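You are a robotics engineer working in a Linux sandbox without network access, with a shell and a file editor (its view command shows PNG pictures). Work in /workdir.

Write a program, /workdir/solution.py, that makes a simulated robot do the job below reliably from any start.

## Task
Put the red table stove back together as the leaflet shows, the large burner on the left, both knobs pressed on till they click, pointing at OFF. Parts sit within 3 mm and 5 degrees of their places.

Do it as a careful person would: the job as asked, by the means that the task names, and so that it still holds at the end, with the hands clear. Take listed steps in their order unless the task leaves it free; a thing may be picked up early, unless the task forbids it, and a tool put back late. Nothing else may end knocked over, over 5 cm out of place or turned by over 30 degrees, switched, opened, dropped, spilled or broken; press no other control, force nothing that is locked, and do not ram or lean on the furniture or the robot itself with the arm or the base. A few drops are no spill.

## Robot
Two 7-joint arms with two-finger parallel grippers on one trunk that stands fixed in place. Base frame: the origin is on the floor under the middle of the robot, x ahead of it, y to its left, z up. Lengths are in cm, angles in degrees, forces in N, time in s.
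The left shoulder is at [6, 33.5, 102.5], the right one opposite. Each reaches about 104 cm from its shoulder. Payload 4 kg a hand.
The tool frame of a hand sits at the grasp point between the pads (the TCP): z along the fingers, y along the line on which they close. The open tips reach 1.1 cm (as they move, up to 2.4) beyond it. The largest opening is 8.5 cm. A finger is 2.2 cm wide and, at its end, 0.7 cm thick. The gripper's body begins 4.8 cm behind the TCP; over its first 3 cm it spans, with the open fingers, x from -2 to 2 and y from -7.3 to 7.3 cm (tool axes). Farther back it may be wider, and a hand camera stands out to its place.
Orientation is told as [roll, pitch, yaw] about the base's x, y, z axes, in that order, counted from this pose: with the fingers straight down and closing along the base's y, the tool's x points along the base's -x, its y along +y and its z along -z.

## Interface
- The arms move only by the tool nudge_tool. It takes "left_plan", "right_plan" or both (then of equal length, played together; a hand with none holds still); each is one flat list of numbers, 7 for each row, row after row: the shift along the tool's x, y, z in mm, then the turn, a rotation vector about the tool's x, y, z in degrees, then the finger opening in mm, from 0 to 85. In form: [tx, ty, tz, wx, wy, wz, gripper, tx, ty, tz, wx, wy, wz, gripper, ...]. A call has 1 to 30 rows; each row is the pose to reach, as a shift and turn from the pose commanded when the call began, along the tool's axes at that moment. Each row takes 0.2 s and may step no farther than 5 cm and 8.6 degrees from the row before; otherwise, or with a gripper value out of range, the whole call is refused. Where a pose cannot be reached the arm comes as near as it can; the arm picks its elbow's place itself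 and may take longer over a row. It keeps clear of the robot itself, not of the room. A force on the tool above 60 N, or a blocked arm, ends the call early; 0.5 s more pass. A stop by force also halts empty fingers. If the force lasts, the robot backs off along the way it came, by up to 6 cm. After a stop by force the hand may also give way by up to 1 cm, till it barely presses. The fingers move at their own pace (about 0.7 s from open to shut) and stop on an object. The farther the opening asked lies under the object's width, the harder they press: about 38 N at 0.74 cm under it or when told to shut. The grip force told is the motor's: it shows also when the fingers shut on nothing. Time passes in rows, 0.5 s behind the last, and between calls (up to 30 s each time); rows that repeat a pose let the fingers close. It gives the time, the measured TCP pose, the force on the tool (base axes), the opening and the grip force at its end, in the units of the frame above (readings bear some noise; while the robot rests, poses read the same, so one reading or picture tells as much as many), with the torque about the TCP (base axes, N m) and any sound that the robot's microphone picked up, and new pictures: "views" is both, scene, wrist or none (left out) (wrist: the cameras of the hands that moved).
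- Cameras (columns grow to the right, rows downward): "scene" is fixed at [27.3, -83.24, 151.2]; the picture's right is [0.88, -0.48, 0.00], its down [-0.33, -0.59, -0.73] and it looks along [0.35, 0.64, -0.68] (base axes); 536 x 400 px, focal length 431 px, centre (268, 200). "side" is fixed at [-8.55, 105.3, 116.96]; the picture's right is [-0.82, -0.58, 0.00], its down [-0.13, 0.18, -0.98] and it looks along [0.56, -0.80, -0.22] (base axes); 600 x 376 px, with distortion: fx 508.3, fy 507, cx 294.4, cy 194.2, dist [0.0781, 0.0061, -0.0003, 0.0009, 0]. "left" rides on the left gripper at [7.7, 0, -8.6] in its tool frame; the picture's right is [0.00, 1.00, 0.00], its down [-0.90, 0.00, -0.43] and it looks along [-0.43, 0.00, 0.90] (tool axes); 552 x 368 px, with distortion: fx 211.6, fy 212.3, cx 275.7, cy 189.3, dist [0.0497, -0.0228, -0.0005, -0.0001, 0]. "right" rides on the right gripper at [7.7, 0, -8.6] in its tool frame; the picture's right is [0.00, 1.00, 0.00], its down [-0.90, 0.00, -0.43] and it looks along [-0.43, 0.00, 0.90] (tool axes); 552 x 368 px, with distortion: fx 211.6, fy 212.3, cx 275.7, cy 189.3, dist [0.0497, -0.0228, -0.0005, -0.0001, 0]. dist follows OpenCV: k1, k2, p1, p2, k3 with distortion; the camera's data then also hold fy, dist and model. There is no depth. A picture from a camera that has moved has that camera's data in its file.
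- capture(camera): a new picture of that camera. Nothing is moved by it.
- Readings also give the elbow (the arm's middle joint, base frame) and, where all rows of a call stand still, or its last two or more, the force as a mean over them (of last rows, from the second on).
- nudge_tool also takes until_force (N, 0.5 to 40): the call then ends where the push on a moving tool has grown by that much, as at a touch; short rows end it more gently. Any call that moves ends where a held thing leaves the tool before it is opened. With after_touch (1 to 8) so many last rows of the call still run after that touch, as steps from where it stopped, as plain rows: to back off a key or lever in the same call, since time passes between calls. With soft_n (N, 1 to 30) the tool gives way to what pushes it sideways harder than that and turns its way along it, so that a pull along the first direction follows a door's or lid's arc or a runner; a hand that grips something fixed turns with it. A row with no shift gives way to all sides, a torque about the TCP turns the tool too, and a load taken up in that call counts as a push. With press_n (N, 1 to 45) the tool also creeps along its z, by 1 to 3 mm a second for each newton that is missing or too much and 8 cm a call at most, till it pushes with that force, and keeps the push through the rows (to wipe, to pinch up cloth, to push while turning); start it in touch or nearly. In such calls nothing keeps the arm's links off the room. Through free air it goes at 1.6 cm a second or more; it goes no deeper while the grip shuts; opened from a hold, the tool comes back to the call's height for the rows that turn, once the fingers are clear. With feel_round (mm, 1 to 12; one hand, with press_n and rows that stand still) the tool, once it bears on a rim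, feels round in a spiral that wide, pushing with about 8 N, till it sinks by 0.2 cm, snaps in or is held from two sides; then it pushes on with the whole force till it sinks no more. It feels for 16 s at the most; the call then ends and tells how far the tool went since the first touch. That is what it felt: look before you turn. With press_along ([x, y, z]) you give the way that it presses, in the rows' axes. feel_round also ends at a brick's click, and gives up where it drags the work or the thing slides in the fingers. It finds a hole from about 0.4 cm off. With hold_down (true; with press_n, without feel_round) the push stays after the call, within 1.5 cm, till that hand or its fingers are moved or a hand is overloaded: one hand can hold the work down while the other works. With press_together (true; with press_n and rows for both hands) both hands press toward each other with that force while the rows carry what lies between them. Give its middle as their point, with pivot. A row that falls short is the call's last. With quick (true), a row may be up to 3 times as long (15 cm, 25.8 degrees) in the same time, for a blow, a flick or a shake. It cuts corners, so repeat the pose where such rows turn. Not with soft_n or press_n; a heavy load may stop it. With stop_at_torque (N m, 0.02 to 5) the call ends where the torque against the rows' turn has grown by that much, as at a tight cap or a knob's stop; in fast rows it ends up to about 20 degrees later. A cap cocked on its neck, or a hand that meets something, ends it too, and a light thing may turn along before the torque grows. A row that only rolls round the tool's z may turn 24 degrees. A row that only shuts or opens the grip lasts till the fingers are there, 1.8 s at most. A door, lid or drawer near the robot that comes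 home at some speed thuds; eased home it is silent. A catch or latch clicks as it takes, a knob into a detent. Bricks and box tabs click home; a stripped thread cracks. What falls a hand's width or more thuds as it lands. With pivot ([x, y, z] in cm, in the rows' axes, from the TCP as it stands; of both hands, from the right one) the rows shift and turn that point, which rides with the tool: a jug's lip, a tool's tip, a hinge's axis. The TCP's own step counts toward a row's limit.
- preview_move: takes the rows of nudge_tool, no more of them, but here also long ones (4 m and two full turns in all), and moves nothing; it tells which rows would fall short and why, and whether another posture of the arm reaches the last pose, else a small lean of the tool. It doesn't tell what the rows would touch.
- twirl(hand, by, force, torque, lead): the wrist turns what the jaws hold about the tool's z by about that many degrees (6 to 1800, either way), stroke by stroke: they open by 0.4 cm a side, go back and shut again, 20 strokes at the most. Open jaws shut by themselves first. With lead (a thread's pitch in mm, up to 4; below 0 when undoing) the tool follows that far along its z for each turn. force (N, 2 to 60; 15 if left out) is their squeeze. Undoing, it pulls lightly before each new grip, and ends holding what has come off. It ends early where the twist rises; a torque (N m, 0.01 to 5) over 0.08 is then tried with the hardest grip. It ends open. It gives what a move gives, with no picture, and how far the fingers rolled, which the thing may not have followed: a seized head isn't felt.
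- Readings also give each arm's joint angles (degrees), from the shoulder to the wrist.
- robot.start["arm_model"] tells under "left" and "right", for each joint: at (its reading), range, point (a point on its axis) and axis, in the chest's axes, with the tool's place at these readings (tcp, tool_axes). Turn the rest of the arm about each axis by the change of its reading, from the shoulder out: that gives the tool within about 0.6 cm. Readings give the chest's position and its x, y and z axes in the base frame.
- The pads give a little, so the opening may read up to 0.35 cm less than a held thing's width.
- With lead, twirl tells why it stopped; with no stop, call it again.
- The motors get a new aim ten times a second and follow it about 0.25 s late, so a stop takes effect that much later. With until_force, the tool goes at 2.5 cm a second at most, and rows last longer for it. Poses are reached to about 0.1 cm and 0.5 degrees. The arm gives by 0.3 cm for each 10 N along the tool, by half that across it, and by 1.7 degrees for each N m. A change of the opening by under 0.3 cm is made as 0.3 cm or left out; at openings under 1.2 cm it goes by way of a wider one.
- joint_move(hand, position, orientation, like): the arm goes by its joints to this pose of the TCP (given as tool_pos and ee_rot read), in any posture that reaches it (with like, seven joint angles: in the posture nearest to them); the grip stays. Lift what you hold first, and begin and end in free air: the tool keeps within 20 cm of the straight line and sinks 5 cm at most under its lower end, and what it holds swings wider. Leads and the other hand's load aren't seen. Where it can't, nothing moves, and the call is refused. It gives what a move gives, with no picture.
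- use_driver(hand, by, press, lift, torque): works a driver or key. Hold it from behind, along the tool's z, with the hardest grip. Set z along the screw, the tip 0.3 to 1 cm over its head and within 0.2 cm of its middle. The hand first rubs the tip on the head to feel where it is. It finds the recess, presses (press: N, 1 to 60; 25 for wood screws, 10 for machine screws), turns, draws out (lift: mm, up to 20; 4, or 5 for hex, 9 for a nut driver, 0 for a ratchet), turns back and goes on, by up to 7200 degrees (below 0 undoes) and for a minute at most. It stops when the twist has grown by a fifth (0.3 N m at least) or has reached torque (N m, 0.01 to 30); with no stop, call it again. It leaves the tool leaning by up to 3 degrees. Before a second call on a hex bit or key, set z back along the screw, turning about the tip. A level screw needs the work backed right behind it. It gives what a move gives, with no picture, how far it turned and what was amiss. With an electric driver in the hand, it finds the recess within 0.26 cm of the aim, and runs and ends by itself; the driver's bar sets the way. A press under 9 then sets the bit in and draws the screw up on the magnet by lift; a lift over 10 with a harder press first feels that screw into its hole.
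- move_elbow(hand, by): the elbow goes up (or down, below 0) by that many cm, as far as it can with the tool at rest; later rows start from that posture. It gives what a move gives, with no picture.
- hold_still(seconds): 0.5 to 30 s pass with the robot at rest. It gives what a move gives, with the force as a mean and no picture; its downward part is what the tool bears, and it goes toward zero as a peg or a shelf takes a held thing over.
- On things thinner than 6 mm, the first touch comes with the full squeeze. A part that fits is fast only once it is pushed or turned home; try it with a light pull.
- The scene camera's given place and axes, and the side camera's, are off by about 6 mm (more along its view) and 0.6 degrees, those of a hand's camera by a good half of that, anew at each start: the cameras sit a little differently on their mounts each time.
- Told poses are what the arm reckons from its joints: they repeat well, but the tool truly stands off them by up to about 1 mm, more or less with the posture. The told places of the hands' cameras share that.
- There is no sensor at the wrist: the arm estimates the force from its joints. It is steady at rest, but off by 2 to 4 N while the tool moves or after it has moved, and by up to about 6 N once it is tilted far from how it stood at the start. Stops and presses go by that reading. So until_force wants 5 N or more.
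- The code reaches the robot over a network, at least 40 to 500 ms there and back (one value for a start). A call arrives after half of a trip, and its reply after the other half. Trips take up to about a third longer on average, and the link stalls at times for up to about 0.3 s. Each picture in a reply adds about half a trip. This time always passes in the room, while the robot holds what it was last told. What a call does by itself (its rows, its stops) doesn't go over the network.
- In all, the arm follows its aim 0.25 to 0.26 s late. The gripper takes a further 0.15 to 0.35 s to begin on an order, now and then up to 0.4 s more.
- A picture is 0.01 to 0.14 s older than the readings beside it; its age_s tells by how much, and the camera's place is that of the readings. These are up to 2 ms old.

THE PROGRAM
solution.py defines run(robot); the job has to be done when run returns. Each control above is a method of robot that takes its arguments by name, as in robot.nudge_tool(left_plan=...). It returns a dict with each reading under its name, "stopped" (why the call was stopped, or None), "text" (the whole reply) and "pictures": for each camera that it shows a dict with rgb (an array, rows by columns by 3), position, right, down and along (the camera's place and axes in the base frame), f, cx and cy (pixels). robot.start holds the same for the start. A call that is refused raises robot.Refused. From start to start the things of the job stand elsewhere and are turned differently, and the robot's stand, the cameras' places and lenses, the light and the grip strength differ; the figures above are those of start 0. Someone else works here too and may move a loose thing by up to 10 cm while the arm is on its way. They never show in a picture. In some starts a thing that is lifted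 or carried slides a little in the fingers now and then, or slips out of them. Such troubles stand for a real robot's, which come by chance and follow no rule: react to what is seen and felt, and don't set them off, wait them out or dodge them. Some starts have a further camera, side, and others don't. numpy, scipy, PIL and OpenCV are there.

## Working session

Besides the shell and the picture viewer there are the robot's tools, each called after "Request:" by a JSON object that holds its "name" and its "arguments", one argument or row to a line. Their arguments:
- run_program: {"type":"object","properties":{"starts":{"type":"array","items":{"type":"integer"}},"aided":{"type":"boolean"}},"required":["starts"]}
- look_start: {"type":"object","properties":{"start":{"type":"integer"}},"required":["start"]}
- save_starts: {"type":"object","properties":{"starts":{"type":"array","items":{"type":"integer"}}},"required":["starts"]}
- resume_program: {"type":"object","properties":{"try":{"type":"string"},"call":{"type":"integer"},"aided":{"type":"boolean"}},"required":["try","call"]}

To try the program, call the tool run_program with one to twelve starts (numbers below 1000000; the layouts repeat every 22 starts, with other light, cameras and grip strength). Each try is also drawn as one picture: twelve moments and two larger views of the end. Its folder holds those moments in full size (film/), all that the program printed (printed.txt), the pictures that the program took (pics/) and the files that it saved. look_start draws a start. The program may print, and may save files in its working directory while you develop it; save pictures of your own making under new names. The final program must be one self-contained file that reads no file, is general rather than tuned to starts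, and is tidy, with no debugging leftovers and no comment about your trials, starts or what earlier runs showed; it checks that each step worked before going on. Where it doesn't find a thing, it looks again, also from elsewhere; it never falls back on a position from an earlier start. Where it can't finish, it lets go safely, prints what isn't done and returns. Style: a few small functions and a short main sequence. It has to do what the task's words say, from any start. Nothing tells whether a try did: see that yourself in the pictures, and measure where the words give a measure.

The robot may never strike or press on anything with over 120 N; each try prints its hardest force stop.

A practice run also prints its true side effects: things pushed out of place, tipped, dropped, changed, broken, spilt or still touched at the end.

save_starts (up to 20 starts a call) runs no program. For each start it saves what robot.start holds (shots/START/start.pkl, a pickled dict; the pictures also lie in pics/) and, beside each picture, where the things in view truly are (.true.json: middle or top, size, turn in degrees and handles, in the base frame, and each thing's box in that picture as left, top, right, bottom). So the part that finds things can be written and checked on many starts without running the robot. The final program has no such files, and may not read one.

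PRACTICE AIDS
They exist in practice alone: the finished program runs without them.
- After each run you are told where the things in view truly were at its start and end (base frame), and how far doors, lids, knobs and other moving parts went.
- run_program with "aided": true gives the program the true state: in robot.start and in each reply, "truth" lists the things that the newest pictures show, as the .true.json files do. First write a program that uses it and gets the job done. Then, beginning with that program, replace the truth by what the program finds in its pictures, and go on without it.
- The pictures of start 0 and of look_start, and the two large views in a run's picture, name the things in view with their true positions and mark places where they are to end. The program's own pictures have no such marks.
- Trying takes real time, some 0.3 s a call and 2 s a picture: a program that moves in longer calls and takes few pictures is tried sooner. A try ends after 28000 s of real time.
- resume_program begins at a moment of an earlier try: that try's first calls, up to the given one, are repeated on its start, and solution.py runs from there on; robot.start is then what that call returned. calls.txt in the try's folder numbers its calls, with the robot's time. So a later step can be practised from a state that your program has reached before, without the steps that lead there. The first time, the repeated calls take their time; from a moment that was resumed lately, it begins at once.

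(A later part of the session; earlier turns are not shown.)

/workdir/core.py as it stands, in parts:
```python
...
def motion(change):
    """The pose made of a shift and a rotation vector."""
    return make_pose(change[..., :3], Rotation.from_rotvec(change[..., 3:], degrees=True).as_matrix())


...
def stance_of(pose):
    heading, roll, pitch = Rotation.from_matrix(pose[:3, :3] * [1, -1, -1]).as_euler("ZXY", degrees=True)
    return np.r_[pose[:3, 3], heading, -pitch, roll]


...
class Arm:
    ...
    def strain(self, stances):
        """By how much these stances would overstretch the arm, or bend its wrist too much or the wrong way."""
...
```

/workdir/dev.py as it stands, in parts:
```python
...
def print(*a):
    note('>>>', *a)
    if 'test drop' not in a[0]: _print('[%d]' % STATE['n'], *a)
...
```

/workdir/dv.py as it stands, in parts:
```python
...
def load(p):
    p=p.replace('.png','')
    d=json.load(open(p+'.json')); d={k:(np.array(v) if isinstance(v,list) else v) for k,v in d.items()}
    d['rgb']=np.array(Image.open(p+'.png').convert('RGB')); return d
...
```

```bash
cd /workdir; grep -E "PLAN|>>>|search|DROP|out of reach|leant|thud" runs/024_start1004/log.txt | cut -c1-220; echo; grep -E ">>>|search|DROP|out of reach|leant|thud" runs/024_start1000/log.txt | cut -c1-220;  echo; grep -B8 -A12 "did not get it" runs/024_start317/log.txt | cut -c1-220
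```

```text
[46 92s] PLAN large drip ring cost 2 left tilt 15 h 15->-30 roll 18 2.1s
[74 152s] PLAN small drip ring cost 1 right tilt 15 h -15->15 roll 18 2.0s
[96 193s] PLAN large pan support cost 10 left tilt 25 h -37->-37 roll 0 0.3s
[106 217s] DROP large pan support [64.9  15.91 84.32]
[106 217s] >>> large pan support: test drop; looking again
[114 226s]   search 14s large pan support D err [-0.02 -0.03 -0.04] yaw -1.3 lean 39.8/40 [63.98 17.67 79.76]
[114 226s] >>> large pan support: it has fallen over; setting it right
[114 226s] PLAN large pan support cost 26 right tilt 25 h 67->67 roll 0 1.1s
[134 288s]   search 15s large pan support D err [-0.06  0.13  0.06] yaw -0.1 lean 0.0/0 [ 61.44 -43.87  76.76]
[134 288s] PLAN large pan support cost 6 right tilt 15 h -40->45 roll 0 0.3s
[158 348s] PLAN small pan support cost 2 right tilt 15 h 13->13 roll 0 0.3s
[168 370s] DROP small pan support [ 70.92 -27.33  84.06]
[168 370s] >>> small pan support: test drop; looking again
[176 379s]   search 12s small pan support D err [-0.1   0.06  0.13] yaw 9.9 lean 49.6/50 [ 72.3  -29.44  79.63]
[176 379s] >>> small pan support: it has fallen over; setting it right
[176 379s] PLAN small pan support cost 20 right tilt 5 h -101->-101 roll 0 1.0s
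[177 394s]   text {} ['right hand out of reach, approached as far as the arm can: row 9 (row 9: joint 4 at its end (1 ']
[177 394s] >>> small pan support: the hand does not get there; looking again
[179 396s]   text {} ['right hand out of reach, approached as far as the arm can: row 2 (row 2: joint 4 at its end (1 ']
[185 403s]   search 15s small pan support D err [-0.11  0.05  0.08] yaw 10.0 lean 49.3/50 [ 72.29 -29.45  79.58]
[185 403s] >>> small pan support: it has fallen over; setting it right
[185 403s] PLAN small pan support cost 24 right tilt 5 h -101->-101 roll 0 0.8s
[186 421s]   text {} ['right hand out of reach, approached as far as the arm can: row 9 (row 9: joint 4 at its end (1 ']
[186 421s] >>> small pan support: the hand does not get there; looking again
[188 424s]   text {} ['right hand out of reach, approached as far as the arm can: row 2 (row 2: joint 4 at its end (1 ']
[194 430s]   search 11s small pan support D err [-0.1   0.08  0.13] yaw 9.8 lean 49.6/50 [ 72.3  -29.42  79.63]
[194 430s] >>> small pan support: it has fallen over; setting it right
[194 430s] PLAN small pan support cost 29 right tilt 5 h -101->-101 roll 0 1.0s
[195 445s]   text {} ['right hand out of reach, approached as far as the arm can: row 10 (row 10: joint 4 at its end (']
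[195 445s] >>> small pan support: the hand does not get there; looking again
[197 448s]   text {} ['right hand out of reach, approached as far as the arm can: row 2 (row 2: joint 4 at its end (1 ']
[203 455s]   search 13s small pan support D err [-0.11  0.06  0.08] yaw 9.9 lean 49.5/50 [ 72.29 -29.44  79.58]
[203 455s] >>> small pan support: it has fallen over; setting it right
[203 455s] PLAN small pan support cost 31 right tilt 5 h 79->-101 roll 0 0.9s
[220 504s]   search 12s small pan support D err [-0.09  0.07  0.06] yaw -0.2 lean 0.0/0 [ 55.41 -46.93  76.76]
[220 504s] PLAN small pan support cost 5 right tilt 15 h -20->45 roll 0 0.4s
[243 558s] >>> Not done: large burner cup, small burner cup, large burner crown, small burner crown, large burner cap, small burner cap, left bezel, right bezel, left knob, right knob

[57 133s] DROP large drip ring [67.31 21.46 82.78]
[57 133s] >>> large drip ring: test drop; looking again
[65 142s]   search 13s large drip ring D err [-0.09  0.08 -0.04] yaw -0.0 lean 38.9/39 [66.91 23.68 78.16]
[65 142s] >>> large drip ring: it has fallen over; setting it right
[69 167s] >>> large drip ring: it slipped out of the fingers; looking again
[77 177s]   search 14s large drip ring D err [-0.03  0.05 -0.01] yaw 0.0 lean 34.0/34 [66.67 24.85 77.79]
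[77 177s] >>> large drip ring: it has fallen over; setting it right
[95 233s]   search 15s large drip ring D err [-0.02  0.05  0.03] yaw 0.0 lean 0.0/0 [55.68 38.95 74.63]
[99 258s] >>> large drip ring: it is not where it was; looking again
[105 265s]   search 15s large drip ring D err [-0.06  0.01  0.03] yaw -0.0 lean 0.0/0 [61.64 34.71 74.63]
[137 345s] DROP small drip ring [ 72.95 -21.44  82.58]
[137 345s] >>> small drip ring: test drop; looking again
[145 354s]   search 13s small drip ring D err [ 0.03 -0.   -0.03] yaw -0.0 lean 38.7/37 [ 72.93 -24.6   77.67]
[145 354s] >>> small drip ring: it has fallen over; setting it right
[163 409s]   search 21s small drip ring D err [ 0.08 -0.04  0.03] yaw -0.0 lean 0.0/0 [ 55.58 -36.14  74.63]
[185 472s] >>> Not done: large burner cup, small burner cup, large burner crown, small burner crown, large burner cap, small burner cap, large pan support, small pan support, left bezel, right bezel, left knob, right kno

[299 590s]   fit in_hand bezel v109 sc 0.18 sh 0.88 col 0.2 mv [-0.03  0.06 -0.02] err [-0.09  0.12 -0.05] yaw -0.0 lean 0.9/0 
[302 602s]   fit in_hand bezel v110 sc 0.24 sh 0.98 col 0.1 mv [0.   0.04 0.02] err [-0.11  0.04  0.01] yaw -0.0 lean 1.2/1 
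[304 605s]   fit in_hand bezel v111 sc 0.13 sh 0.88 col 0.1 mv [-0.  0.  0.] err [-0.01  0.03 -0.03] yaw -0.0 lean 0.2/0 
[306 608s]   fit in_hand bezel v112 sc 0.13 sh 0.78 col 0.1 mv [ 0.06 -0.02  0.02] err [-0.01  0.05  0.01] yaw -0.0 lean 0.5/0 
[313 622s]   fit is_home bezel v113 sc 0.60 sh 0.95 col 1.0 mv [-0.01 -0.1  -0.  ] err [-0.   -0.02 -0.  ] yaw 0.0 lean 0.0/0 
[313 622s] PLAN bezel cost 1 right tilt 15 h -15->15 roll 0 0.7s
[315 626s]   aim [0.02 0.   0.  ]
[317 630s]   fit measure_part bezel v116 sc 0.71 sh 1.00 col 1.0 mv [ 0.04 -0.04  0.  ] err [-0.01  0.05 -0.  ] yaw 0.0 lean 0.0/0 
[322 640s] >>> right bezel: the fingers did not get it; looking again
[333 656s]   search 29s bezel D err [-0.    0.07 -0.  ] yaw -0.0 lean 0.0/0 [ 71.4  -63.43  74.4 ]
[333 656s] PLAN bezel cost 4 right tilt 15 h -52->15 roll 0 1.2s
[335 689s]   aim [-0.01  0.03  0.  ]
[337 693s]   fit measure_part bezel v121 sc 0.56 sh 0.93 col 0.8 mv [ 0.01 -0.03  0.  ] err [ 0.01  0.04 -0.  ] yaw -0.0 lean 0.0/0 
[342 702s]   fit in_hand bezel v122 sc 0.20 sh 0.86 col 0.2 mv [ 0.03  0.   -0.05] err [-0.07  0.05 -0.04] yaw -0.0 lean 1.2/0 
[345 712s]   fit in_hand bezel v123 sc 0.28 sh 0.96 col 0.2 mv [ 0.03 -0.06 -0.02] err [-0.04 -0.05 -0.07] yaw -0.0 lean 1.3/1 
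[348 716s]   fit in_hand bezel v124 sc 0.22 sh 0.94 col 0.3 mv [ 0.06 -0.01 -0.04] err [-0.02  0.02 -0.07] yaw -0.0 lean 0.6/0 
[350 718s]   fit in_hand bezel v125 sc 0.20 sh 0.87 col 0.3 mv [ 0.04 -0.02 -0.03] err [-0.08  0.04 -0.01] yaw -0.0 lean 0.6/0 
[356 727s]   fit is_home bezel v126 sc 0.66 sh 0.97 col 1.0 mv [0.01 0.05 0.  ] err [-0.1   0.05  0.  ] yaw 0.0 lean 0.0/0 
[356 727s] PLAN knob cost 5 left tilt 15 h -26->0 roll 0 0.2s
[359 735s]   aim [0.04 0.08 0.  ]
[361 738s]   fit measure_part knob v129 sc 0.75 sh 0.98 col 0.9 mv [-0.04  0.08  0.  ] err [-0.01  0.05  0.05] yaw -0.2 lean 0.0/0 
```

```bash
cd /workdir; cat kin.py; ls runs | tr '\n' ' '; for r in runs/023_* runs/024_start3*; do echo "$r: $(grep -h '>>>' $r/log.txt | sed 's/.*>>> //; s/; looking again//' | tr '\n' '|')"; done
```

```text
import numpy as np,pickle
from scipy.optimize import least_squares
from lib0 import *
def fk(m,q,chest=(0,0,102.48)):
    R=np.eye(3);t=np.zeros(3);pts=[]
    for a,p,q0,qi in zip(m['axis'],m['point'],m['at'],q):
        pts.append(R@p+t+chest)
        r=Rot.from_rotvec(np.array(a)/np.linalg.norm(a)*(qi-q0),degrees=True).as_matrix()
        t=t+R@(p-r@np.array(p));R=R@r
    return R@m['tcp']+t+chest,R@np.array(m['tool_axes']).T,pts
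def ik(m,p,R,q0):
    def f(q):
        P,Q,_=fk(m,q); return np.r_[P-p,Rot.from_matrix(Q.T@R).as_rotvec(degrees=True),0.001*(q-q0)]
    return least_squares(f,q0).x
if __name__=='__main__':
    np.set_printoptions(precision=1,suppress=True,linewidth=200)
    for i in range(22):
        s=pickle.load(open(f'shots/{i}/start.pkl','rb'))
        print(i,s['left_joint angles'],s['right_joint angles'])
    for side,sg in (('left',1),('right',-1)):
        m=s['arm_model'][side]
        q=ik(m,[48,38*sg,108],frame(0,25.5),np.array([-15,15,-15,100,0,40,0.]));print(q,fk(m,q))
003_start1 004_start0 005_start0 006_start6 006_start8 007_start1 007_start4 007_start9 008_start0 009_start2 009_start3 010_start2 011_start100 011_start101 011_start102 011_start103 011_start104 011_start105 011_start106 011_start107 013_start5 014_start11 015_start5 016_start18 016_start2 016_start5 016_start8 017_start3 017_start8 018_start0 018_start12 018_start7 019_start301 019_start302 020_start303 020_start304 021_start303 021_start305 021_start306 021_start307 022_start303 022_start305 022_start306 022_start307 023_start302 023_start308 023_start309 023_start310 023_start311 023_start312 023_start313 023_start314 023_start315 023_start316 024_start1000 024_start1001 024_start1004 024_start1005 024_start1006 024_start1016 024_start317 024_start318 024_start319 024_start320 024_start321 024_start322 runs/023_start302: The stove is together.|
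runs/023_start308: left bezel: it slipped out of the fingers|The stove is together.|
runs/023_start309: left bezel: it is not where it was|The stove is together.|
runs/023_start310: large drip ring: it is not where it was|large drip ring: it did not go in|The stove is together.|
runs/023_start311: small drip ring: it is not where it was|The stove is together.|
runs/023_start312: The stove is together.|
runs/023_start313: large drip ring: it did not go in|large pan support: it slipped out of the fingers|large pan support: it does not sit right|large pan support: it was not found|large pan support: it was not found|large pan support: it was not found|large pan support: it was not found|large pan support: it was not found|large pan support: it was not found|Stopping: the large pan support could not be put on|Not done: large pan support, small pan support, left bezel, right bezel, left knob, right knob|
runs/023_start314: right knob: it did not go in|The stove is together.|
runs/023_start315: large burner cap: it is not where it was|The stove is together.|
runs/023_start316: large burner cup: it is not where it was|The stove is together.|
runs/024_start317: right bezel: the fingers did not get it|The stove is together.|
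runs/024_start318: small burner crown: it slipped out of the fingers|left knob: it is not where it was|The stove is together.|
runs/024_start319: right knob: it slipped out of the fingers|right knob: it is not where it was|The stove is together.|
runs/024_start320: The stove is together.|
runs/024_start321: The stove is together.|
runs/024_start322: The stove is together.|
```

```bash
cd /workdir; ls runs/024_start1004 | tr '\n' ' '; cat > q1.py <<'E'
import pickle,sys,numpy as np
from core import *
np.set_printoptions(precision=1,suppress=True,linewidth=200)
L=pickle.load(open('runs/%s/log.pkl'%sys.argv[1],'rb'))
class R: start=None
for i in range(int(sys.argv[2]),int(sys.argv[3])+1):
    name,kw,r=L['calls'][i-1]; prev=L['calls'][i-2][2]
    for side in('left','right'):
        if side+'_plan' in kw:
            a=Arm(R,side); a.reading=prev; p0=a.pose
            rows=np.array(kw[side+'_plan']).reshape(-1,7)
            st=np.array([stance_of(p0@motion(np.r_[x[:3]/10,x[3:6]])) for x in rows])
            a.reading=r
            print(i,side,len(rows),'from',stance_of(p0),'to',st[-1],'got',a.stance,'J',np.array(r[side+'_joint angles']),'E',r[side+'_elbow'])
            if 'out of reach' in r['text']:
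                print([l for l in r['text'].split('\n') if 'reach' in l]); print(np.c_[st,a.strain(st)])
E
python3 q1.py 024_start1004 176 180
```

```text
calls.txt film film.png live.txt log.pkl log.txt pics printed.txt solution.py state_108.pkl state_128.pkl state_158.pkl state_170.pkl state_179.pkl state_188.pkl state_197.pkl state_214.pkl state_28.pkl state_74.pkl state_96.pkl Traceback (most recent call last):
  File "/workdir/q1.py", line 10, in <module>
    a=Arm(R,side); a.reading=prev; p0=a.pose
                                      ^^^^^^
  File "/workdir/core.py", line 617, in pose
    turn = Rotation.from_euler("xyz", self.reading[f"{self.side}_ee_rot"], degrees=True).as_matrix()
                                      ~~~~~~~~~~~~^^^^^^^^^^^^^^^^^^^^^^^
KeyError: 'right_ee_rot'
```

```bash
cd /workdir; sed -i "s/prev=L\['calls'\]\[i-2\]\[2\]/prev=[c[2] for c in L['calls'][:i-1] if 'right_ee_rot' in c[2]][-1]/" q1.py; python3 q1.py 024_start1004 176 180; python3 - <<'E'
import pickle
s=pickle.load(open('/workdir/shots/0/start.pkl','rb'))
print(s['arm_model']['right'])
E
```

```text
177 right 22 from [ 73.4 -30.1  92.8   5.5  20.1   0. ] to [ 73.6 -28.2  87.1 -97.2 -44.1  -8.6] got [ 73.4 -29.4  90.7 -36.1  -5.8  -3.3] J [  2.2  74.5 -18.6   2.1  17.3 110.  -39.5] E [46.52, -32.0, 113.92]
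['right hand out of reach, approached as far as the arm can: row 9 (row 9: joint 4 at its end (1 is at the shoulder); short by 0.2 cm and 5.0 degrees)']
[[ 73.4 -30.1  92.7   3.6  18.9  -0.2   0. ]
 [ 73.4 -30.   92.5  -0.2  16.5  -0.5   0. ]
 [ 73.4 -29.9  92.2  -6.   12.9  -1.    0. ]
 [ 73.5 -29.8  91.9 -11.7   9.3  -1.4   0. ]
 [ 73.5 -29.7  91.5 -17.5   5.7  -1.9   0. ]
 [ 73.5 -29.6  91.2 -23.2   2.2  -2.4   0. ]
 [ 73.5 -29.5  90.9 -28.9  -1.4  -2.9   0.7]
 [ 73.5 -29.4  90.7 -34.7  -5.   -3.3   2.4]
 [ 73.5 -29.3  90.8 -40.4  -8.6  -3.8   4.5]
 [ 73.5 -29.2  90.9 -46.2 -12.2  -4.3   5.2]
 [ 73.5 -29.1  91.  -51.9 -15.8  -4.8   5.9]
 [ 73.5 -29.   91.  -57.6 -19.4  -5.3   6.4]
 [ 73.5 -28.9  91.1 -63.4 -23.   -5.7   6.6]
 [ 73.5 -28.7  91.2 -69.1 -26.6  -6.2   6.6]
 [ 73.5 -28.6  91.3 -74.9 -30.1  -6.7   6.6]
 [ 73.6 -28.5  91.3 -80.6 -33.7  -7.2   6.4]
 [ 73.6 -28.4  91.4 -86.3 -37.3  -7.7   6. ]
 [ 73.6 -28.3  91.4 -92.1 -40.9  -8.1   2.3]
 [ 73.6 -28.2  91.  -97.2 -44.1  -8.6   0. ]
 [ 73.6 -28.2  88.4 -97.2 -44.1  -8.6   0. ]
 [ 73.6 -28.2  87.1 -97.2 -44.1  -8.6   0. ]
 [ 73.6 -28.2  87.1 -97.2 -44.1  -8.6   0. ]]
178 right 3 from [ 73.4 -29.4  90.7 -36.1  -5.8  -3.3] to [ 73.4 -29.4  90.7 -36.1  -5.8  -3.3] got [ 73.4 -29.4  90.7 -36.1  -5.8  -3.3] J [  2.2  74.5 -18.6   2.2  17.3 110.  -39.5] E [46.52, -32.0, 113.92]
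179 right 7 from [ 73.4 -29.4  90.7 -36.1  -5.8  -3.3] to [ 73.4 -29.4  97.7 -36.1  -5.8  -3.3] got [ 73.2 -29.4  91.5 -36.1  -5.7  -3.3] J [  2.4  74.2 -18.5   1.2  17.3 111.1 -39.3] E [46.41, -31.89, 114.09]
['right hand out of reach, approached as far as the arm can: row 2 (row 2: joint 4 at its end (1 is at the shoulder); short by 0.9 cm and 0.0 degrees)']
[[ 73.4 -29.4  91.3 -36.1  -5.8  -3.3   4. ]
 [ 73.4 -29.4  92.4 -36.1  -5.8  -3.3   4.3]
 [ 73.4 -29.4  94.2 -36.1  -5.8  -3.3   4.7]
 [ 73.4 -29.4  95.9 -36.1  -5.8  -3.3   5.1]
 [ 73.4 -29.4  97.1 -36.1  -5.8  -3.3   5.4]
 [ 73.4 -29.4  97.7 -36.1  -5.8  -3.3   5.5]
 [ 73.4 -29.4  97.7 -36.1  -5.8  -3.3   5.5]]
180 right 10 from [ 73.2 -29.4  91.5 -36.1  -5.7  -3.3] to [ 64.4 -35.9  92.8   3.5  20.    0. ] got [ 64.4 -35.9  92.8   3.3  20.4  -0.2] J [-23.5  34.1 -30.3  91.4  24.3  39.7 -12.4] E [27.22, -42.89, 137.49]
{'at': [-11.54, 16.08, -46.24, 82.42, 11.53, 86.3, 145.73], 'range': [[-175.0, 175.0], [-126.0, 126.0], [-175.0, 175.0], [2.0, 145.0], [-175.0, 175.0], [-117.0, 117.0], [-175.0, 175.0]], 'point': [[6.0, -33.0, -12.84], [5.89, -33.53, 0.0], [11.47, -35.32, 20.22], [16.84, -35.96, 40.56], [33.68, -23.72, 39.37], [42.4, -17.75, 38.7], [42.4, -17.71, 21.95]], 'axis': [[0.0, 0.0, 1.0], [0.2, 0.9798, 0.0], [-0.2714, 0.0554, -0.9609], [-0.5417, 0.8165, 0.2], [-0.8244, -0.5624, 0.0631], [-0.5635, 0.8261, 0.0006], [-0.0008, -0.0013, 1.0]], 'slides': [False, False, False, False, False, False, False], 'tcp': [42.41, -17.69, 7.75], 'tool_axes': [[-1.0, -0.0005, -0.0008], [-0.0005, 1.0, 0.0013], [0.0008, 0.0013, -1.0]]}
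```

Request:
{"name": "save_starts", "arguments": {
  "starts": [500,501,502,503,504,505,506,507,508,509,510,511,512,513,514,515,516,517,518,519]
}}

```text
shots/500: start.pkl, pics/000_scene.true.json, pics/000_right.true.json, pics/000_left.true.json, pics/000_side.true.json
shots/501: start.pkl, pics/000_scene.true.json, pics/000_right.true.json, pics/000_left.true.json, pics/000_side.true.json
shots/502: start.pkl, pics/000_scene.true.json, pics/000_right.true.json, pics/000_left.true.json, pics/000_side.true.json
shots/503: start.pkl, pics/000_scene.true.json, pics/000_right.true.json, pics/000_left.true.json, pics/000_side.true.json
shots/504: start.pkl, pics/000_scene.true.json, pics/000_right.true.json, pics/000_left.true.json, pics/000_side.true.json
shots/505: start.pkl, pics/000_scene.true.json, pics/000_right.true.json, pics/000_left.true.json, pics/000_side.true.json
shots/506: start.pkl, pics/000_scene.true.json, pics/000_right.true.json, pics/000_left.true.json, pics/000_side.true.json
shots/507: start.pkl, pics/000_scene.true.json, pics/000_right.true.json, pics/000_left.true.json, pics/000_side.true.json
shots/508: start.pkl, pics/000_scene.true.json, pics/000_right.true.json, pics/000_left.true.json, pics/000_side.true.json
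shots/509: start.pkl, pics/000_scene.true.json, pics/000_right.true.json, pics/000_left.true.json, pics/000_side.true.json
shots/510: start.pkl, pics/000_scene.true.json, pics/000_right.true.json, pics/000_left.true.json, pics/000_side.true.json
shots/511: start.pkl, pics/000_scene.true.json, pics/000_right.true.json, pics/000_left.true.json, pics/000_side.true.json
shots/512: start.pkl, pics/000_scene.true.json, pics/000_right.true.json, pics/000_left.true.json, pics/000_side.true.json
shots/513: start.pkl, pics/000_scene.true.json, pics/000_right.true.json, pics/000_left.true.json, pics/000_side.true.json
shots/514: start.pkl, pics/000_scene.true.json, pics/000_right.true.json, pics/000_left.true.json, pics/000_side.true.json
shots/515: start.pkl, pics/000_scene.true.json, pics/000_right.true.json, pics/000_left.true.json, pics/000_side.true.json
shots/516: start.pkl, pics/000_scene.true.json, pics/000_right.true.json, pics/000_left.true.json, pics/000_side.true.json
shots/517: start.pkl, pics/000_scene.true.json, pics/000_right.true.json, pics/000_left.true.json, pics/000_side.true.json
shots/518: start.pkl, pics/000_scene.true.json, pics/000_right.true.json, pics/000_left.true.json, pics/000_side.true.json
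shots/519: start.pkl, pics/000_scene.true.json, pics/000_right.true.json, pics/000_left.true.json, pics/000_side.true.json
```

```bash
cd /workdir; ls shots | wc -l; ls shots/500 shots/500/pics
```

```text
62
shots/500:
pics
start.pkl

shots/500/pics:
000_left.json
000_left.png
000_left.true.json
000_right.json
000_right.png
000_right.true.json
000_scene.json
000_scene.png
000_scene.true.json
000_side.json
000_side.png
000_side.true.json
```

Request:
{"name": "save_starts", "arguments": {
  "starts": [520,521,522,523,524,525,526,527,528,529,530,531,532,533,534,535,536,537,538,539]
}}

```text
shots/520: start.pkl, pics/000_scene.true.json, pics/000_right.true.json, pics/000_left.true.json, pics/000_side.true.json
shots/521: start.pkl, pics/000_scene.true.json, pics/000_right.true.json, pics/000_left.true.json, pics/000_side.true.json
shots/522: start.pkl, pics/000_scene.true.json, pics/000_right.true.json, pics/000_left.true.json, pics/000_side.true.json
shots/523: start.pkl, pics/000_scene.true.json, pics/000_right.true.json, pics/000_left.true.json, pics/000_side.true.json
shots/524: start.pkl, pics/000_scene.true.json, pics/000_right.true.json, pics/000_left.true.json, pics/000_side.true.json
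shots/525: start.pkl, pics/000_scene.true.json, pics/000_right.true.json, pics/000_left.true.json, pics/000_side.true.json
shots/526: start.pkl, pics/000_scene.true.json, pics/000_right.true.json, pics/000_left.true.json, pics/000_side.true.json
shots/527: start.pkl, pics/000_scene.true.json, pics/000_right.true.json, pics/000_left.true.json, pics/000_side.true.json
shots/528: start.pkl, pics/000_scene.true.json, pics/000_right.true.json, pics/000_left.true.json, pics/000_side.true.json
shots/529: start.pkl, pics/000_scene.true.json, pics/000_right.true.json, pics/000_left.true.json, pics/000_side.true.json
shots/530: start.pkl, pics/000_scene.true.json, pics/000_right.true.json, pics/000_left.true.json, pics/000_side.true.json
shots/531: start.pkl, pics/000_scene.true.json, pics/000_right.true.json, pics/000_left.true.json, pics/000_side.true.json
shots/532: start.pkl, pics/000_scene.true.json, pics/000_right.true.json, pics/000_left.true.json, pics/000_side.true.json
shots/533: start.pkl, pics/000_scene.true.json, pics/000_right.true.json, pics/000_left.true.json, pics/000_side.true.json
shots/534: start.pkl, pics/000_scene.true.json, pics/000_right.true.json, pics/000_left.true.json, pics/000_side.true.json
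shots/535: start.pkl, pics/000_scene.true.json, pics/000_right.true.json, pics/000_left.true.json, pics/000_side.true.json
shots/536: start.pkl, pics/000_scene.true.json, pics/000_right.true.json, pics/000_left.true.json, pics/000_side.true.json
shots/537: start.pkl, pics/000_scene.true.json, pics/000_right.true.json, pics/000_left.true.json, pics/000_side.true.json
shots/538: start.pkl, pics/000_scene.true.json, pics/000_right.true.json, pics/000_left.true.json, pics/000_side.true.json
shots/539: start.pkl, pics/000_scene.true.json, pics/000_right.true.json, pics/000_left.true.json, pics/000_side.true.json
```

Request:
{"name": "save_starts", "arguments": {
  "starts": [540,541,542,543,544,545,546,547,548,549,550,551,552,553,554,555,556,557,558,559]
}}

```text
shots/540: start.pkl, pics/000_scene.true.json, pics/000_right.true.json, pics/000_left.true.json, pics/000_side.true.json
shots/541: start.pkl, pics/000_scene.true.json, pics/000_right.true.json, pics/000_left.true.json, pics/000_side.true.json
shots/542: start.pkl, pics/000_scene.true.json, pics/000_right.true.json, pics/000_left.true.json, pics/000_side.true.json
shots/543: start.pkl, pics/000_scene.true.json, pics/000_right.true.json, pics/000_left.true.json, pics/000_side.true.json
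shots/544: start.pkl, pics/000_scene.true.json, pics/000_right.true.json, pics/000_left.true.json, pics/000_side.true.json
shots/545: start.pkl, pics/000_scene.true.json, pics/000_right.true.json, pics/000_left.true.json, pics/000_side.true.json
shots/546: start.pkl, pics/000_scene.true.json, pics/000_right.true.json, pics/000_left.true.json, pics/000_side.true.json
shots/547: start.pkl, pics/000_scene.true.json, pics/000_right.true.json, pics/000_left.true.json, pics/000_side.true.json
shots/548: start.pkl, pics/000_scene.true.json, pics/000_right.true.json, pics/000_left.true.json, pics/000_side.true.json
shots/549: start.pkl, pics/000_scene.true.json, pics/000_right.true.json, pics/000_left.true.json, pics/000_side.true.json
shots/550: start.pkl, pics/000_scene.true.json, pics/000_right.true.json, pics/000_left.true.json, pics/000_side.true.json
shots/551: start.pkl, pics/000_scene.true.json, pics/000_right.true.json, pics/000_left.true.json, pics/000_side.true.json
shots/552: start.pkl, pics/000_scene.true.json, pics/000_right.true.json, pics/000_left.true.json, pics/000_side.true.json
shots/553: start.pkl, pics/000_scene.true.json, pics/000_right.true.json, pics/000_left.true.json, pics/000_side.true.json
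shots/554: start.pkl, pics/000_scene.true.json, pics/000_right.true.json, pics/000_left.true.json, pics/000_side.true.json
shots/555: start.pkl, pics/000_scene.true.json, pics/000_right.true.json, pics/000_left.true.json, pics/000_side.true.json
shots/556: start.pkl, pics/000_scene.true.json, pics/000_right.true.json, pics/000_left.true.json, pics/000_side.true.json
shots/557: start.pkl, pics/000_scene.true.json, pics/000_right.true.json, pics/000_left.true.json, pics/000_side.true.json
shots/558: start.pkl, pics/000_scene.true.json, pics/000_right.true.json, pics/000_left.true.json, pics/000_side.true.json
shots/559: start.pkl, pics/000_scene.true.json, pics/000_right.true.json, pics/000_left.true.json, pics/000_side.true.json
```

```bash
cd /workdir; cat > q2.py <<'E'
import pickle,glob,numpy as np,cv2
from PIL import Image
rows=[]
for d in sorted(glob.glob('shots/*'),key=lambda d:int(d.split('/')[1]))+sorted(glob.glob('runs/011_*')):
    n=d.split('/')[1]
    for side in('left','right'):
        if d.startswith('shots'): f=f'{d}/pics/000_{side}.png'
        else: f=sorted(glob.glob(f'{d}/pics/*{side}.png'))[0]
        im=np.array(Image.open(f).convert('RGB')).astype(float)
        c=im[:200].reshape(-1,3)
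        w=(c[:,1]>.62*c[:,0])&(c[:,2]<.9*c[:,1])
        med=np.median(c[w],0) if w.mean()>.05 else np.zeros(3)
        g=im.mean(-1); noise=np.median(np.abs(g-cv2.medianBlur(np.float32(g),3)))
        gr=np.hypot(cv2.Sobel(g,-1,1,0),cv2.Sobel(g,-1,0,1)); lap=np.abs(cv2.Laplacian(g,-1))
        top=gr>np.percentile(gr,99.5)
        rows.append((n,side,med,w.mean(),(c.max(1)>250).mean(),noise,lap[top].mean()/gr[top].mean(),f))
rows.sort(key=lambda r:r[2].sum())
for r in rows[:8]+rows[-12:]: print(r[0],r[1],r[2],'%.2f sat %.2f noise %.2f sharp %.3f'%r[3:7])
print(np.percentile([r[2][0] for r in rows],[0,5,25,50,75,95,100]))
for k in (5,6):
    rs=sorted(rows,key=lambda r:r[k]); print([(r[0],r[1],round(r[k],3)) for r in rs[:4]+rs[len(rs)//2:][:1]+rs[-4:]])
rs=sorted(rows,key=lambda r:r[2][2]/max(r[2][0],1)); print([(r[0],r[1],r[2]) for r in rs[:4]+rs[-4:]])
sel=rows[:4]+rows[-8:]
M=np.vstack([np.hstack([cv2.putText(np.array(Image.open(r[7]).convert('RGB').resize((414,276))),r[0]+r[1],(5,270),0,.6,(0,255,0),2) for r in sel[i:i+4]]) for i in(0,4,8)])
Image.fromarray(M).save('tmp/a.png')
E
python3 q2.py
```

```text
011_start102 right [116.  84.  56.] 0.52 sat 0.00 noise 0.33 sharp 0.057
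502 right [115.  86.  63.] 0.56 sat 0.00 noise 0.67 sharp 0.084
518 left [116.  84.  64.] 0.45 sat 0.00 noise 0.33 sharp 0.170
501 left [129.  89.  71.] 0.52 sat 0.00 noise 0.33 sharp 0.172
544 right [119.  98.  72.] 0.50 sat 0.00 noise 0.33 sharp 0.047
556 left [132.  87.  70.] 0.70 sat 0.00 noise 0.33 sharp 0.070
011_start107 right [125.  95.  73.] 0.80 sat 0.00 noise 0.33 sharp 0.048
549 left [133.  90.  71.] 0.74 sat 0.00 noise 0.33 sharp 0.074
536 right [213. 147. 107.] 0.62 sat 0.23 noise 0.33 sharp 0.106
529 left [216. 147. 107.] 0.68 sat 0.12 noise 0.33 sharp 0.059
519 left [216. 146. 110.] 0.55 sat 0.09 noise 0.33 sharp 0.066
011_start103 right [204. 150. 118.] 0.82 sat 0.11 noise 0.33 sharp 0.048
217 left [222. 149. 105.] 0.57 sat 0.13 noise 0.67 sharp 0.082
528 right [204. 159. 121.] 0.36 sat 0.04 noise 0.67 sharp 0.104
536 left [230. 151. 111.] 0.55 sat 0.08 noise 0.33 sharp 0.049
215 left [228. 159. 123.] 0.75 sat 0.20 noise 0.33 sharp 0.141
516 left [241. 162. 115.] 0.59 sat 0.24 noise 1.00 sharp 0.090
554 left [235. 169. 132.] 0.81 sat 0.34 noise 1.00 sharp 0.102
508 right [232. 187. 144.] 0.60 sat 0.25 noise 0.67 sharp 0.101
011_start105 left [255. 226. 181.] 0.59 sat 0.90 noise 0.33 sharp 0.127
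[115.   129.   142.   158.   177.25 209.2  255.  ]
[('204', 'right', np.float64(0.0)), ('213', 'left', np.float64(0.0)), ('547', 'left', np.float64(0.0)), ('507', 'right', np.float64(0.0)), ('528', 'left', np.float64(0.333)), ('510', 'left', np.float64(1.0)), ('539', 'right', np.float64(1.0)), ('526', 'left', np.float64(1.0)), ('515', 'right', np.float64(1.0))]
[('537', 'right', np.float64(0.039)), ('528', 'left', np.float64(0.04)), ('507', 'left', np.float64(0.04)), ('527', 'right', np.float64(0.042)), ('11', 'left', np.float64(0.079)), ('20', 'left', np.float64(0.171)), ('501', 'left', np.float64(0.172)), ('202', 'right', np.float64(0.173)), ('205', 'left', np.float64(0.175))]
[('21', 'right', array([164., 115.,  72.])), ('203', 'left', array([160., 115.,  71.])), ('18', 'left', array([180., 130.,  83.])), ('504', 'left', array([180., 132.,  83.])), ('535', 'right', array([128., 111.,  85.])), ('12', 'right', array([133., 111.,  89.])), ('540', 'right', array([138., 117.,  94.])), ('011_start105', 'left', array([255., 226., 181.]))]
```

View /workdir/tmp/a.png

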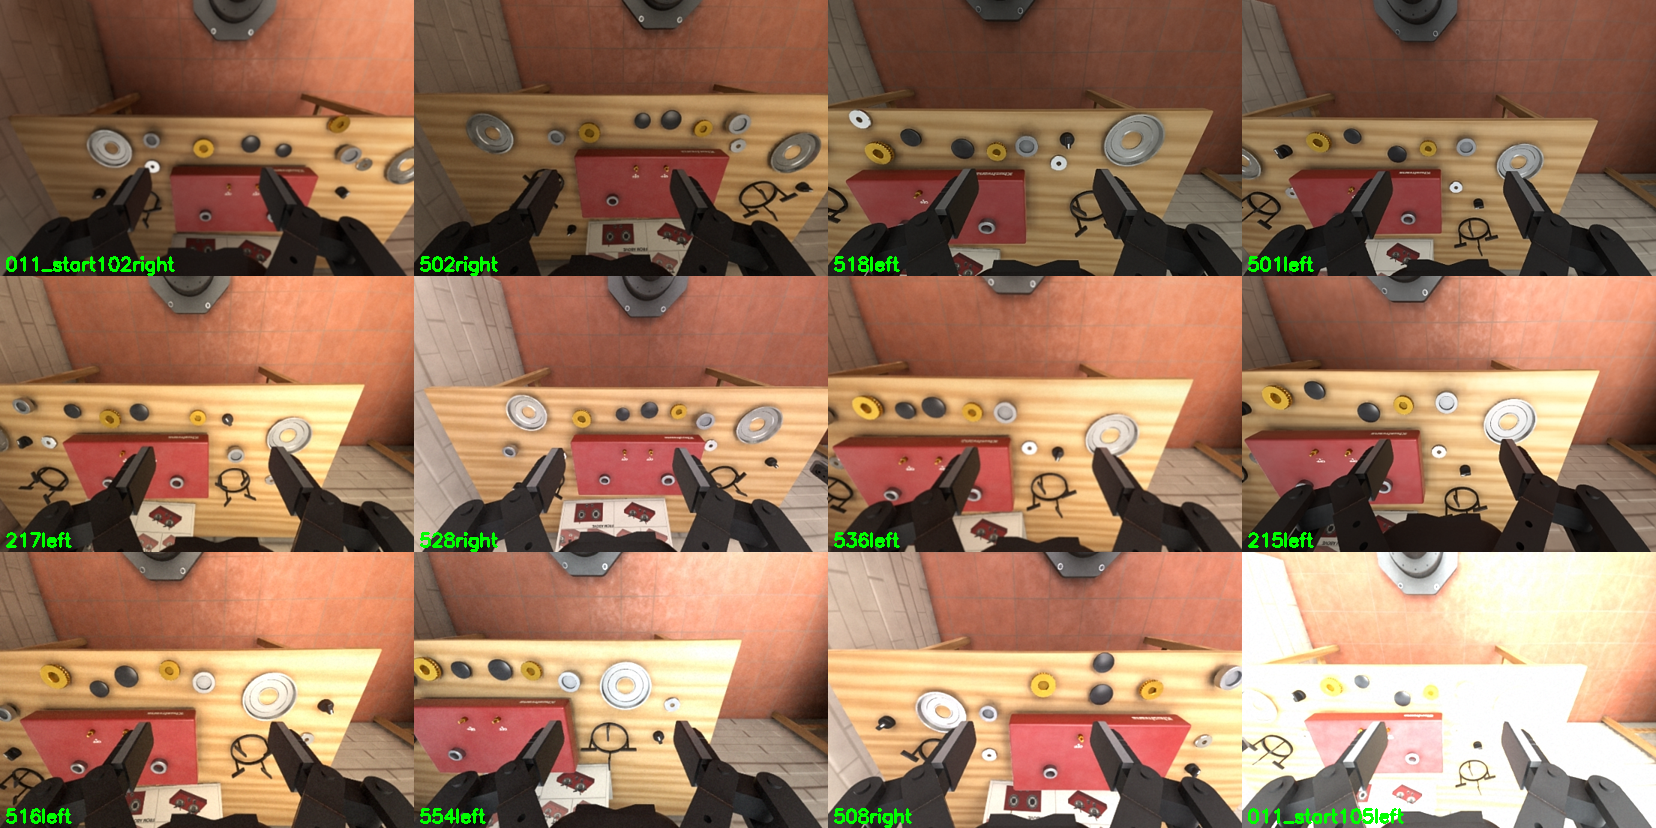

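```bash
cd /workdir; python3 q1.py 024_start1016 194 204 | cut -c1-230; python3 q1.py 024_start1016 354 372 | cut -c1-230
```

```text
194 left 10 from [ 52.6  13.6  84.5 -23.4  20.   -0.3] to [ 56.  31. 104.  10.  20.   0.] got [ 56.   30.9 104.1  10.1  20.1   0.1] J [ 46.3  18.   54.4  96.6 -15.5  53.1   1.2] E [15.9, 23.81, 142.29]
195 right 23 from [ 56.  -48.  104.   -9.9  20.    0.3] to [ 62.2   8.6  79.7 121.9  15.8  -0.1] got [ 62.3   8.5  79.5 121.9  15.7   0. ] J [ 19.8  74.4 -43.3  34.   26.3  77.7  82.2] E [44.31, -20.02, 114.18]
196 right 4 from [ 62.3   8.5  79.5 121.9  15.7   0. ] to [ 62.2   8.6  79.8 121.9  15.9  -0.2] got [ 62.2   8.7  79.9 121.9  15.7   0. ] J [ 19.9  74.1 -43.3  34.   26.2  78.   82.1] E [44.2, -19.89, 114.39]
197 right 9 from [ 62.2   8.7  79.9 121.9  15.7   0. ] to [ 62.2   8.6  77.3 121.9  15.9  -0.2] got [ 62.3   8.6  77.3 121.9  16.   -0.4] J [ 19.2  75.6 -43.   35.9  26.4  74.6  82.5] E [44.59, -20.3, 113.3]
198 right 3 from [ 62.3   8.6  77.3 121.9  16.   -0.4] to [ 62.3   8.6  77.3 121.9  16.   -0.4] got [ 62.3   8.6  77.3 121.9  16.   -0.4] J [ 19.2  75.6 -43.   36.   26.3  74.5  82.4] E [44.59, -20.3, 113.4]
199 right 6 from [ 62.3   8.6  77.3 121.9  16.   -0.4] to [ 62.3   8.6  78.5 121.9  16.   -0.4] got [ 62.3   8.6  78.5 121.9  16.   -0.4] J [ 19.3  74.7 -43.1  35.6  26.1  75.6  82.3] E [44.41, -20.31, 114.0]
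201 right 25 from [ 62.3   8.6  78.5 121.9  16.   -0.4] to [66.2 18.2 82.6 66.3 74.9 -0.2] got [66.3 18.1 82.6 66.1 74.8 -0.3] J [ -6.3  94.5 -72.5  82.6  14.6 -11.2  74.8] E [47.6, -38.6, 99.8]
202 right 25 from [66.3 18.1 82.6 66.1 74.8 -0.3] to [ 70.4  29.9 103.8  -0.  145.1   0.1] got [ 69.6  27.8 100.9  11.4 132.9   0.3] J [ 54.1 108.9 -84.3   1.1  52.6 -74.   42.7] E [30.4, -1.19, 89.4]
['right hand out of reach, approached as far as the arm can: row 20 (row 20: joint 4 at its end (1 is at the shoulder); short by 1.1 cm and 4.0 degrees)']
[[ 66.3  18.3  82.6  65.3  76.   -0.2  17.6]
 [ 66.4  18.7  82.5  63.3  78.1  -0.2  19.3]
 [ 66.6  19.2  82.9  60.3  81.3  -0.1  21.4]
 [ 66.8  19.8  83.8  57.2  84.5  -0.1  23.2]
 [ 67.   20.3  83.8  54.2  87.7  -0.1  24.9]
 [ 67.2  20.8  83.8  51.2  90.9  -0.1  26.3]
 [ 67.4  21.4  84.2  48.2  94.1  -0.1  27.5]
 [ 67.6  21.9  85.2  45.2  97.3  -0.1  28.3]
 [ 67.8  22.4  86.7  42.2 100.5  -0.1  29. ]
 [ 67.9  23.   88.3  39.2 103.6  -0.1  29.5]
 [ 68.1  23.5  89.9  36.2 106.8  -0.1  29.9]
 [ 68.3  24.   91.4  33.1 110.   -0.   30.3]
 [ 68.5  24.6  92.9  30.1 113.2  -0.   30.5]
 [ 68.7  25.1  94.3  27.1 116.4  -0.   30.7]
 [ 68.9  25.6  95.7  24.1 119.6  -0.   30.8]
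 [ 69.1  26.2  97.   21.1 122.8   0.   30.7]
 [ 69.3  26.7  98.2  18.1 126.    0.   30.3]
 [ 69.5  27.2  99.4  15.1 129.2   0.   29.4]
 [ 69.7  27.8 100.5  12.1 132.4   0.   25.6]
 [ 69.9  28.3 101.8   9.  135.6   0.1  27. ]
 [ 70.1  28.9 102.7   6.  138.8   0.1  28.3]
 [ 70.2  29.4 103.6   3.  142.    0.1  29.6]
 [ 70.4  29.7 103.8   1.  144.1   0.1  30.4]
 [ 70.4  29.9 103.8  -0.  145.1   0.1  30.9]
 [ 70.4  29.9 103.8  -0.  145.1   0.1  30.9]]
203 right 8 from [ 69.6  27.8 100.9  11.4 132.9   0.3] to [ 69.5  29.9 103.8  -0.  145.1   0.1] got [ 69.6  27.7 100.4  11.4 132.8   0.2] J [ 54.  109.3 -84.2   1.1  52.7 -74.2  42.6] E [30.31, -1.31, 89.18]
['right hand out of reach, approached as far as the arm can: row 2 (row 2: joint 4 at its end (1 is at the shoulder); short by 0.3 cm and 1.0 degrees)']
[[ 69.6  27.8 100.3  11.4 132.9   0.3  26. ]
 [ 69.6  28.  100.2  10.5 133.9   0.3  26.6]
 [ 69.6  28.4 101.3   8.2 136.4   0.2  27.6]
 [ 69.6  28.9 102.2   5.4 139.3   0.2  28.8]
 [ 69.5  29.4 103.1   2.7 142.2   0.1  29.9]
 [ 69.5  29.7 103.6   0.9 144.2   0.1  30.6]
 [ 69.5  29.9 103.8  -0.  145.1   0.1  31. ]
 [ 69.5  29.9 103.8  -0.  145.1   0.1  31. ]]
204 right 24 from [ 69.6  27.7 100.4  11.4 132.8   0.2] to [ 69.6  27.7  90.4  11.4 132.8   0.2] got [ 69.4  27.5  99.7  11.4 132.9   0.1] J [ 53.9 110.  -88.5   1.5  57.1 -74.8  42.6] E [30.31, -1.51, 88.68]
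['right hand out of reach, approached as far as the arm can: row 5 (row 5: joint 4 at its end (1 is at the shoulder); short by 0.6 cm and 0.0 degrees)']
[[ 69.6  27.7 100.2  11.4 132.8   0.2  26. ]
 [ 69.6  27.7  99.9  11.4 132.8   0.2  26.1]
 [ 69.6  27.7  99.4  11.4 132.8   0.2  26.2]
 [ 69.6  27.7  98.9  11.4 132.8   0.2  26.3]
 [ 69.6  27.7  98.5  11.4 132.8   0.2  26.4]
 [ 69.6  27.7  98.   11.4 132.8   0.2  26.5]
 [ 69.6  27.7  97.5  11.4 132.8   0.2  26.7]
 [ 69.6  27.7  97.   11.4 132.8   0.2  26.8]
 [ 69.6  27.7  96.6  11.4 132.8   0.2  26.9]
 [ 69.6  27.7  96.1  11.4 132.8   0.2  27. ]
 [ 69.6  27.7  95.6  11.4 132.8   0.2  27.1]
 [ 69.6  27.7  95.1  11.4 132.8   0.2  27.2]
 [ 69.6  27.7  94.6  11.4 132.8   0.2  27.3]
 [ 69.6  27.7  94.2  11.4 132.8   0.2  27.4]
 [ 69.6  27.7  93.7  11.4 132.8   0.2  27.6]
 [ 69.6  27.7  93.2  11.4 132.8   0.2  27.7]
 [ 69.6  27.7  92.7  11.4 132.8   0.2  27.8]
 [ 69.6  27.7  92.3  11.4 132.8   0.2  27.9]
 [ 69.6  27.7  91.8  11.4 132.8   0.2  28. ]
 [ 69.6  27.7  91.3  11.4 132.8   0.2  28.1]
 [ 69.6  27.7  90.8  11.4 132.8   0.2  28.2]
 [ 69.6  27.7  90.5  11.4 132.8   0.2  28.3]
 [ 69.6  27.7  90.4  11.4 132.8   0.2  28.3]
 [ 69.6  27.7  90.4  11.4 132.8   0.2  28.3]]
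354 right 18 from [ 68.4 -35.3  84.5  -2.7  19.8   0.1] to [ 65.9 -37.4  79.9  88.1  23.3 -15.8] got [ 65.8 -37.5  79.9  88.1  22.9 -15.7] J [-21.9  50.1  -7.5  85.6 -32.6  40.7 133.1] E [35.69, -45.53, 129.51]
355 right 4 from [ 65.8 -37.5  79.9  88.1  22.9 -15.7] to [ 65.9 -37.4  79.9  88.1  23.3 -15.8] got [ 65.9 -37.5  79.9  87.9  23.5 -15.9] J [-22.3  50.4  -7.8  85.3 -32.8  40.8 133.4] E [35.67, -45.8, 129.39]
356 right 8 from [ 65.9 -37.5  79.9  87.9  23.5 -15.9] to [ 66.5 -37.5  77.5  88.1  23.3 -15.8] got [ 66.5 -37.5  77.5  87.9  23.5 -15.9] J [-22.5  53.3  -8.5  84.4 -32.9  38.9 134.3] E [36.9, -46.39, 127.71]
357 right 3 from [ 66.5 -37.5  77.5  87.9  23.5 -15.9] to [ 66.5 -37.5  77.5  87.9  23.5 -15.9] got [ 66.5 -37.5  77.5  88.   23.2 -15.9] J [-22.3  53.2  -8.4  84.4 -32.8  39.  134.2] E [36.88, -46.3, 127.71]
358 right 6 from [ 66.5 -37.5  77.5  88.   23.2 -15.9] to [ 66.5 -37.5  78.7  88.   23.2 -15.9] got [ 66.4 -37.5  78.5  88.1  23.1 -15.8] J [-22.1  52.1  -8.1  84.3 -32.3  40.  133.3] E [36.5, -46.01, 128.41]
360 right 29 from [ 66.4 -37.5  78.5  88.1  23.1 -15.8] to [ 77.3  -2.   87.7  31.8  37.6 -11.1] got [ 77.3  -1.9  87.9  32.1  37.8 -11.2] J [ 39.7  52.1  28.3  74.7 -43.7  21.7  42.8] E [32.1, -12.22, 128.1]
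361 right 29 from [ 77.3  -1.9  87.9  32.1  37.8 -11.2] to [ 70.8 -20.8  86.4 -36.   55.1  -5.4] got [ 70.8 -20.8  86.4 -36.4  54.8  -5.5] J [ 68.7  78.7  79.8  89.1 -43.5  32.1 -36.8] E [21.99, 5.2, 110.09]
362 right 29 from [ 70.8 -20.8  86.4 -36.4  54.8  -5.5] to [  55.8  -61.3   79.6 -100.    71.6    0. ] got [ 56.  -61.4  79.6 -99.6  71.8   0.2] J [ 36.7 106.9  92.8  82.4 -39.5  56.6 -77.1] E [38.79, -10.0, 89.59]
363 right 16 from [ 56.  -61.4  79.6 -99.6  71.8   0.2] to [  55.5  -58.6   77.1 -100.    71.6    0. ] got [ 55.5 -58.5  77.2 -99.9  71.4  -0.1] J [ 39.8 108.6  91.4  81.6 -39.4  59.4 -80.2] E [37.31, -8.49, 88.38]
364 right 3 from [ 55.5 -58.5  77.2 -99.9  71.4  -0.1] to [ 55.5 -58.5  77.2 -99.9  71.4  -0.1] got [ 55.5 -58.5  77.2 -99.9  71.4  -0.1] J [ 39.8 108.6  91.4  81.6 -39.4  59.4 -80.2] E [37.29, -8.51, 88.5]
365 right 6 from [ 55.5 -58.5  77.2 -99.9  71.4  -0.1] to [ 55.5 -58.5  79.7 -99.9  71.4  -0.1] got [ 55.5 -58.5  79.7 -99.9  71.4  -0. ] J [ 39.9 106.2  92.1  83.2 -38.2  58.9 -78.1] E [37.61, -8.09, 90.1]
366 right 19 from [ 55.5 -58.5  79.7 -99.9  71.4  -0. ] to [ 56. -48. 104. -10.  20.  -0.] got [ 56.1 -48.  104.  -10.1  20.    0.1] J [ 16.2  20.   48.3  92.9 -25.4  56.2  28.8] E [20.4, -29.61, 141.91]
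367 right 10 from [ 56.1 -48.  104.  -10.1  20.    0.1] to [ 46.1 -60.7  84.5 -29.2  20.    0. ] got [ 46.  -60.7  84.5 -29.5  19.9  -0.2] J [-11.7  31.3  33.9 117.4 -54.2  24.7  57.1] E [27.6, -38.1, 138.19]
369 right 5 from [ 46.  -60.7  84.5 -29.5  19.9  -0.2] to [ 51.3 -64.4  84.5 -29.2  20.    0. ] got [ 51.4 -64.4  84.5 -29.   19.8   0.3] J [-12.7  38.1  35.7 104.7 -50.9  32.3  51.1] E [31.38, -39.41, 135.4]
371 right 5 from [ 51.4 -64.4  84.5 -29.   19.8   0.3] to [ 56.6 -60.8  84.5 -29.2  20.    0. ] got [ 56.6 -60.7  84.5 -29.1  20.3  -0.2] J [ -3.7  41.3  39.3 100.5 -50.1  33.4  41.6] E [33.98, -35.49, 133.81]
```

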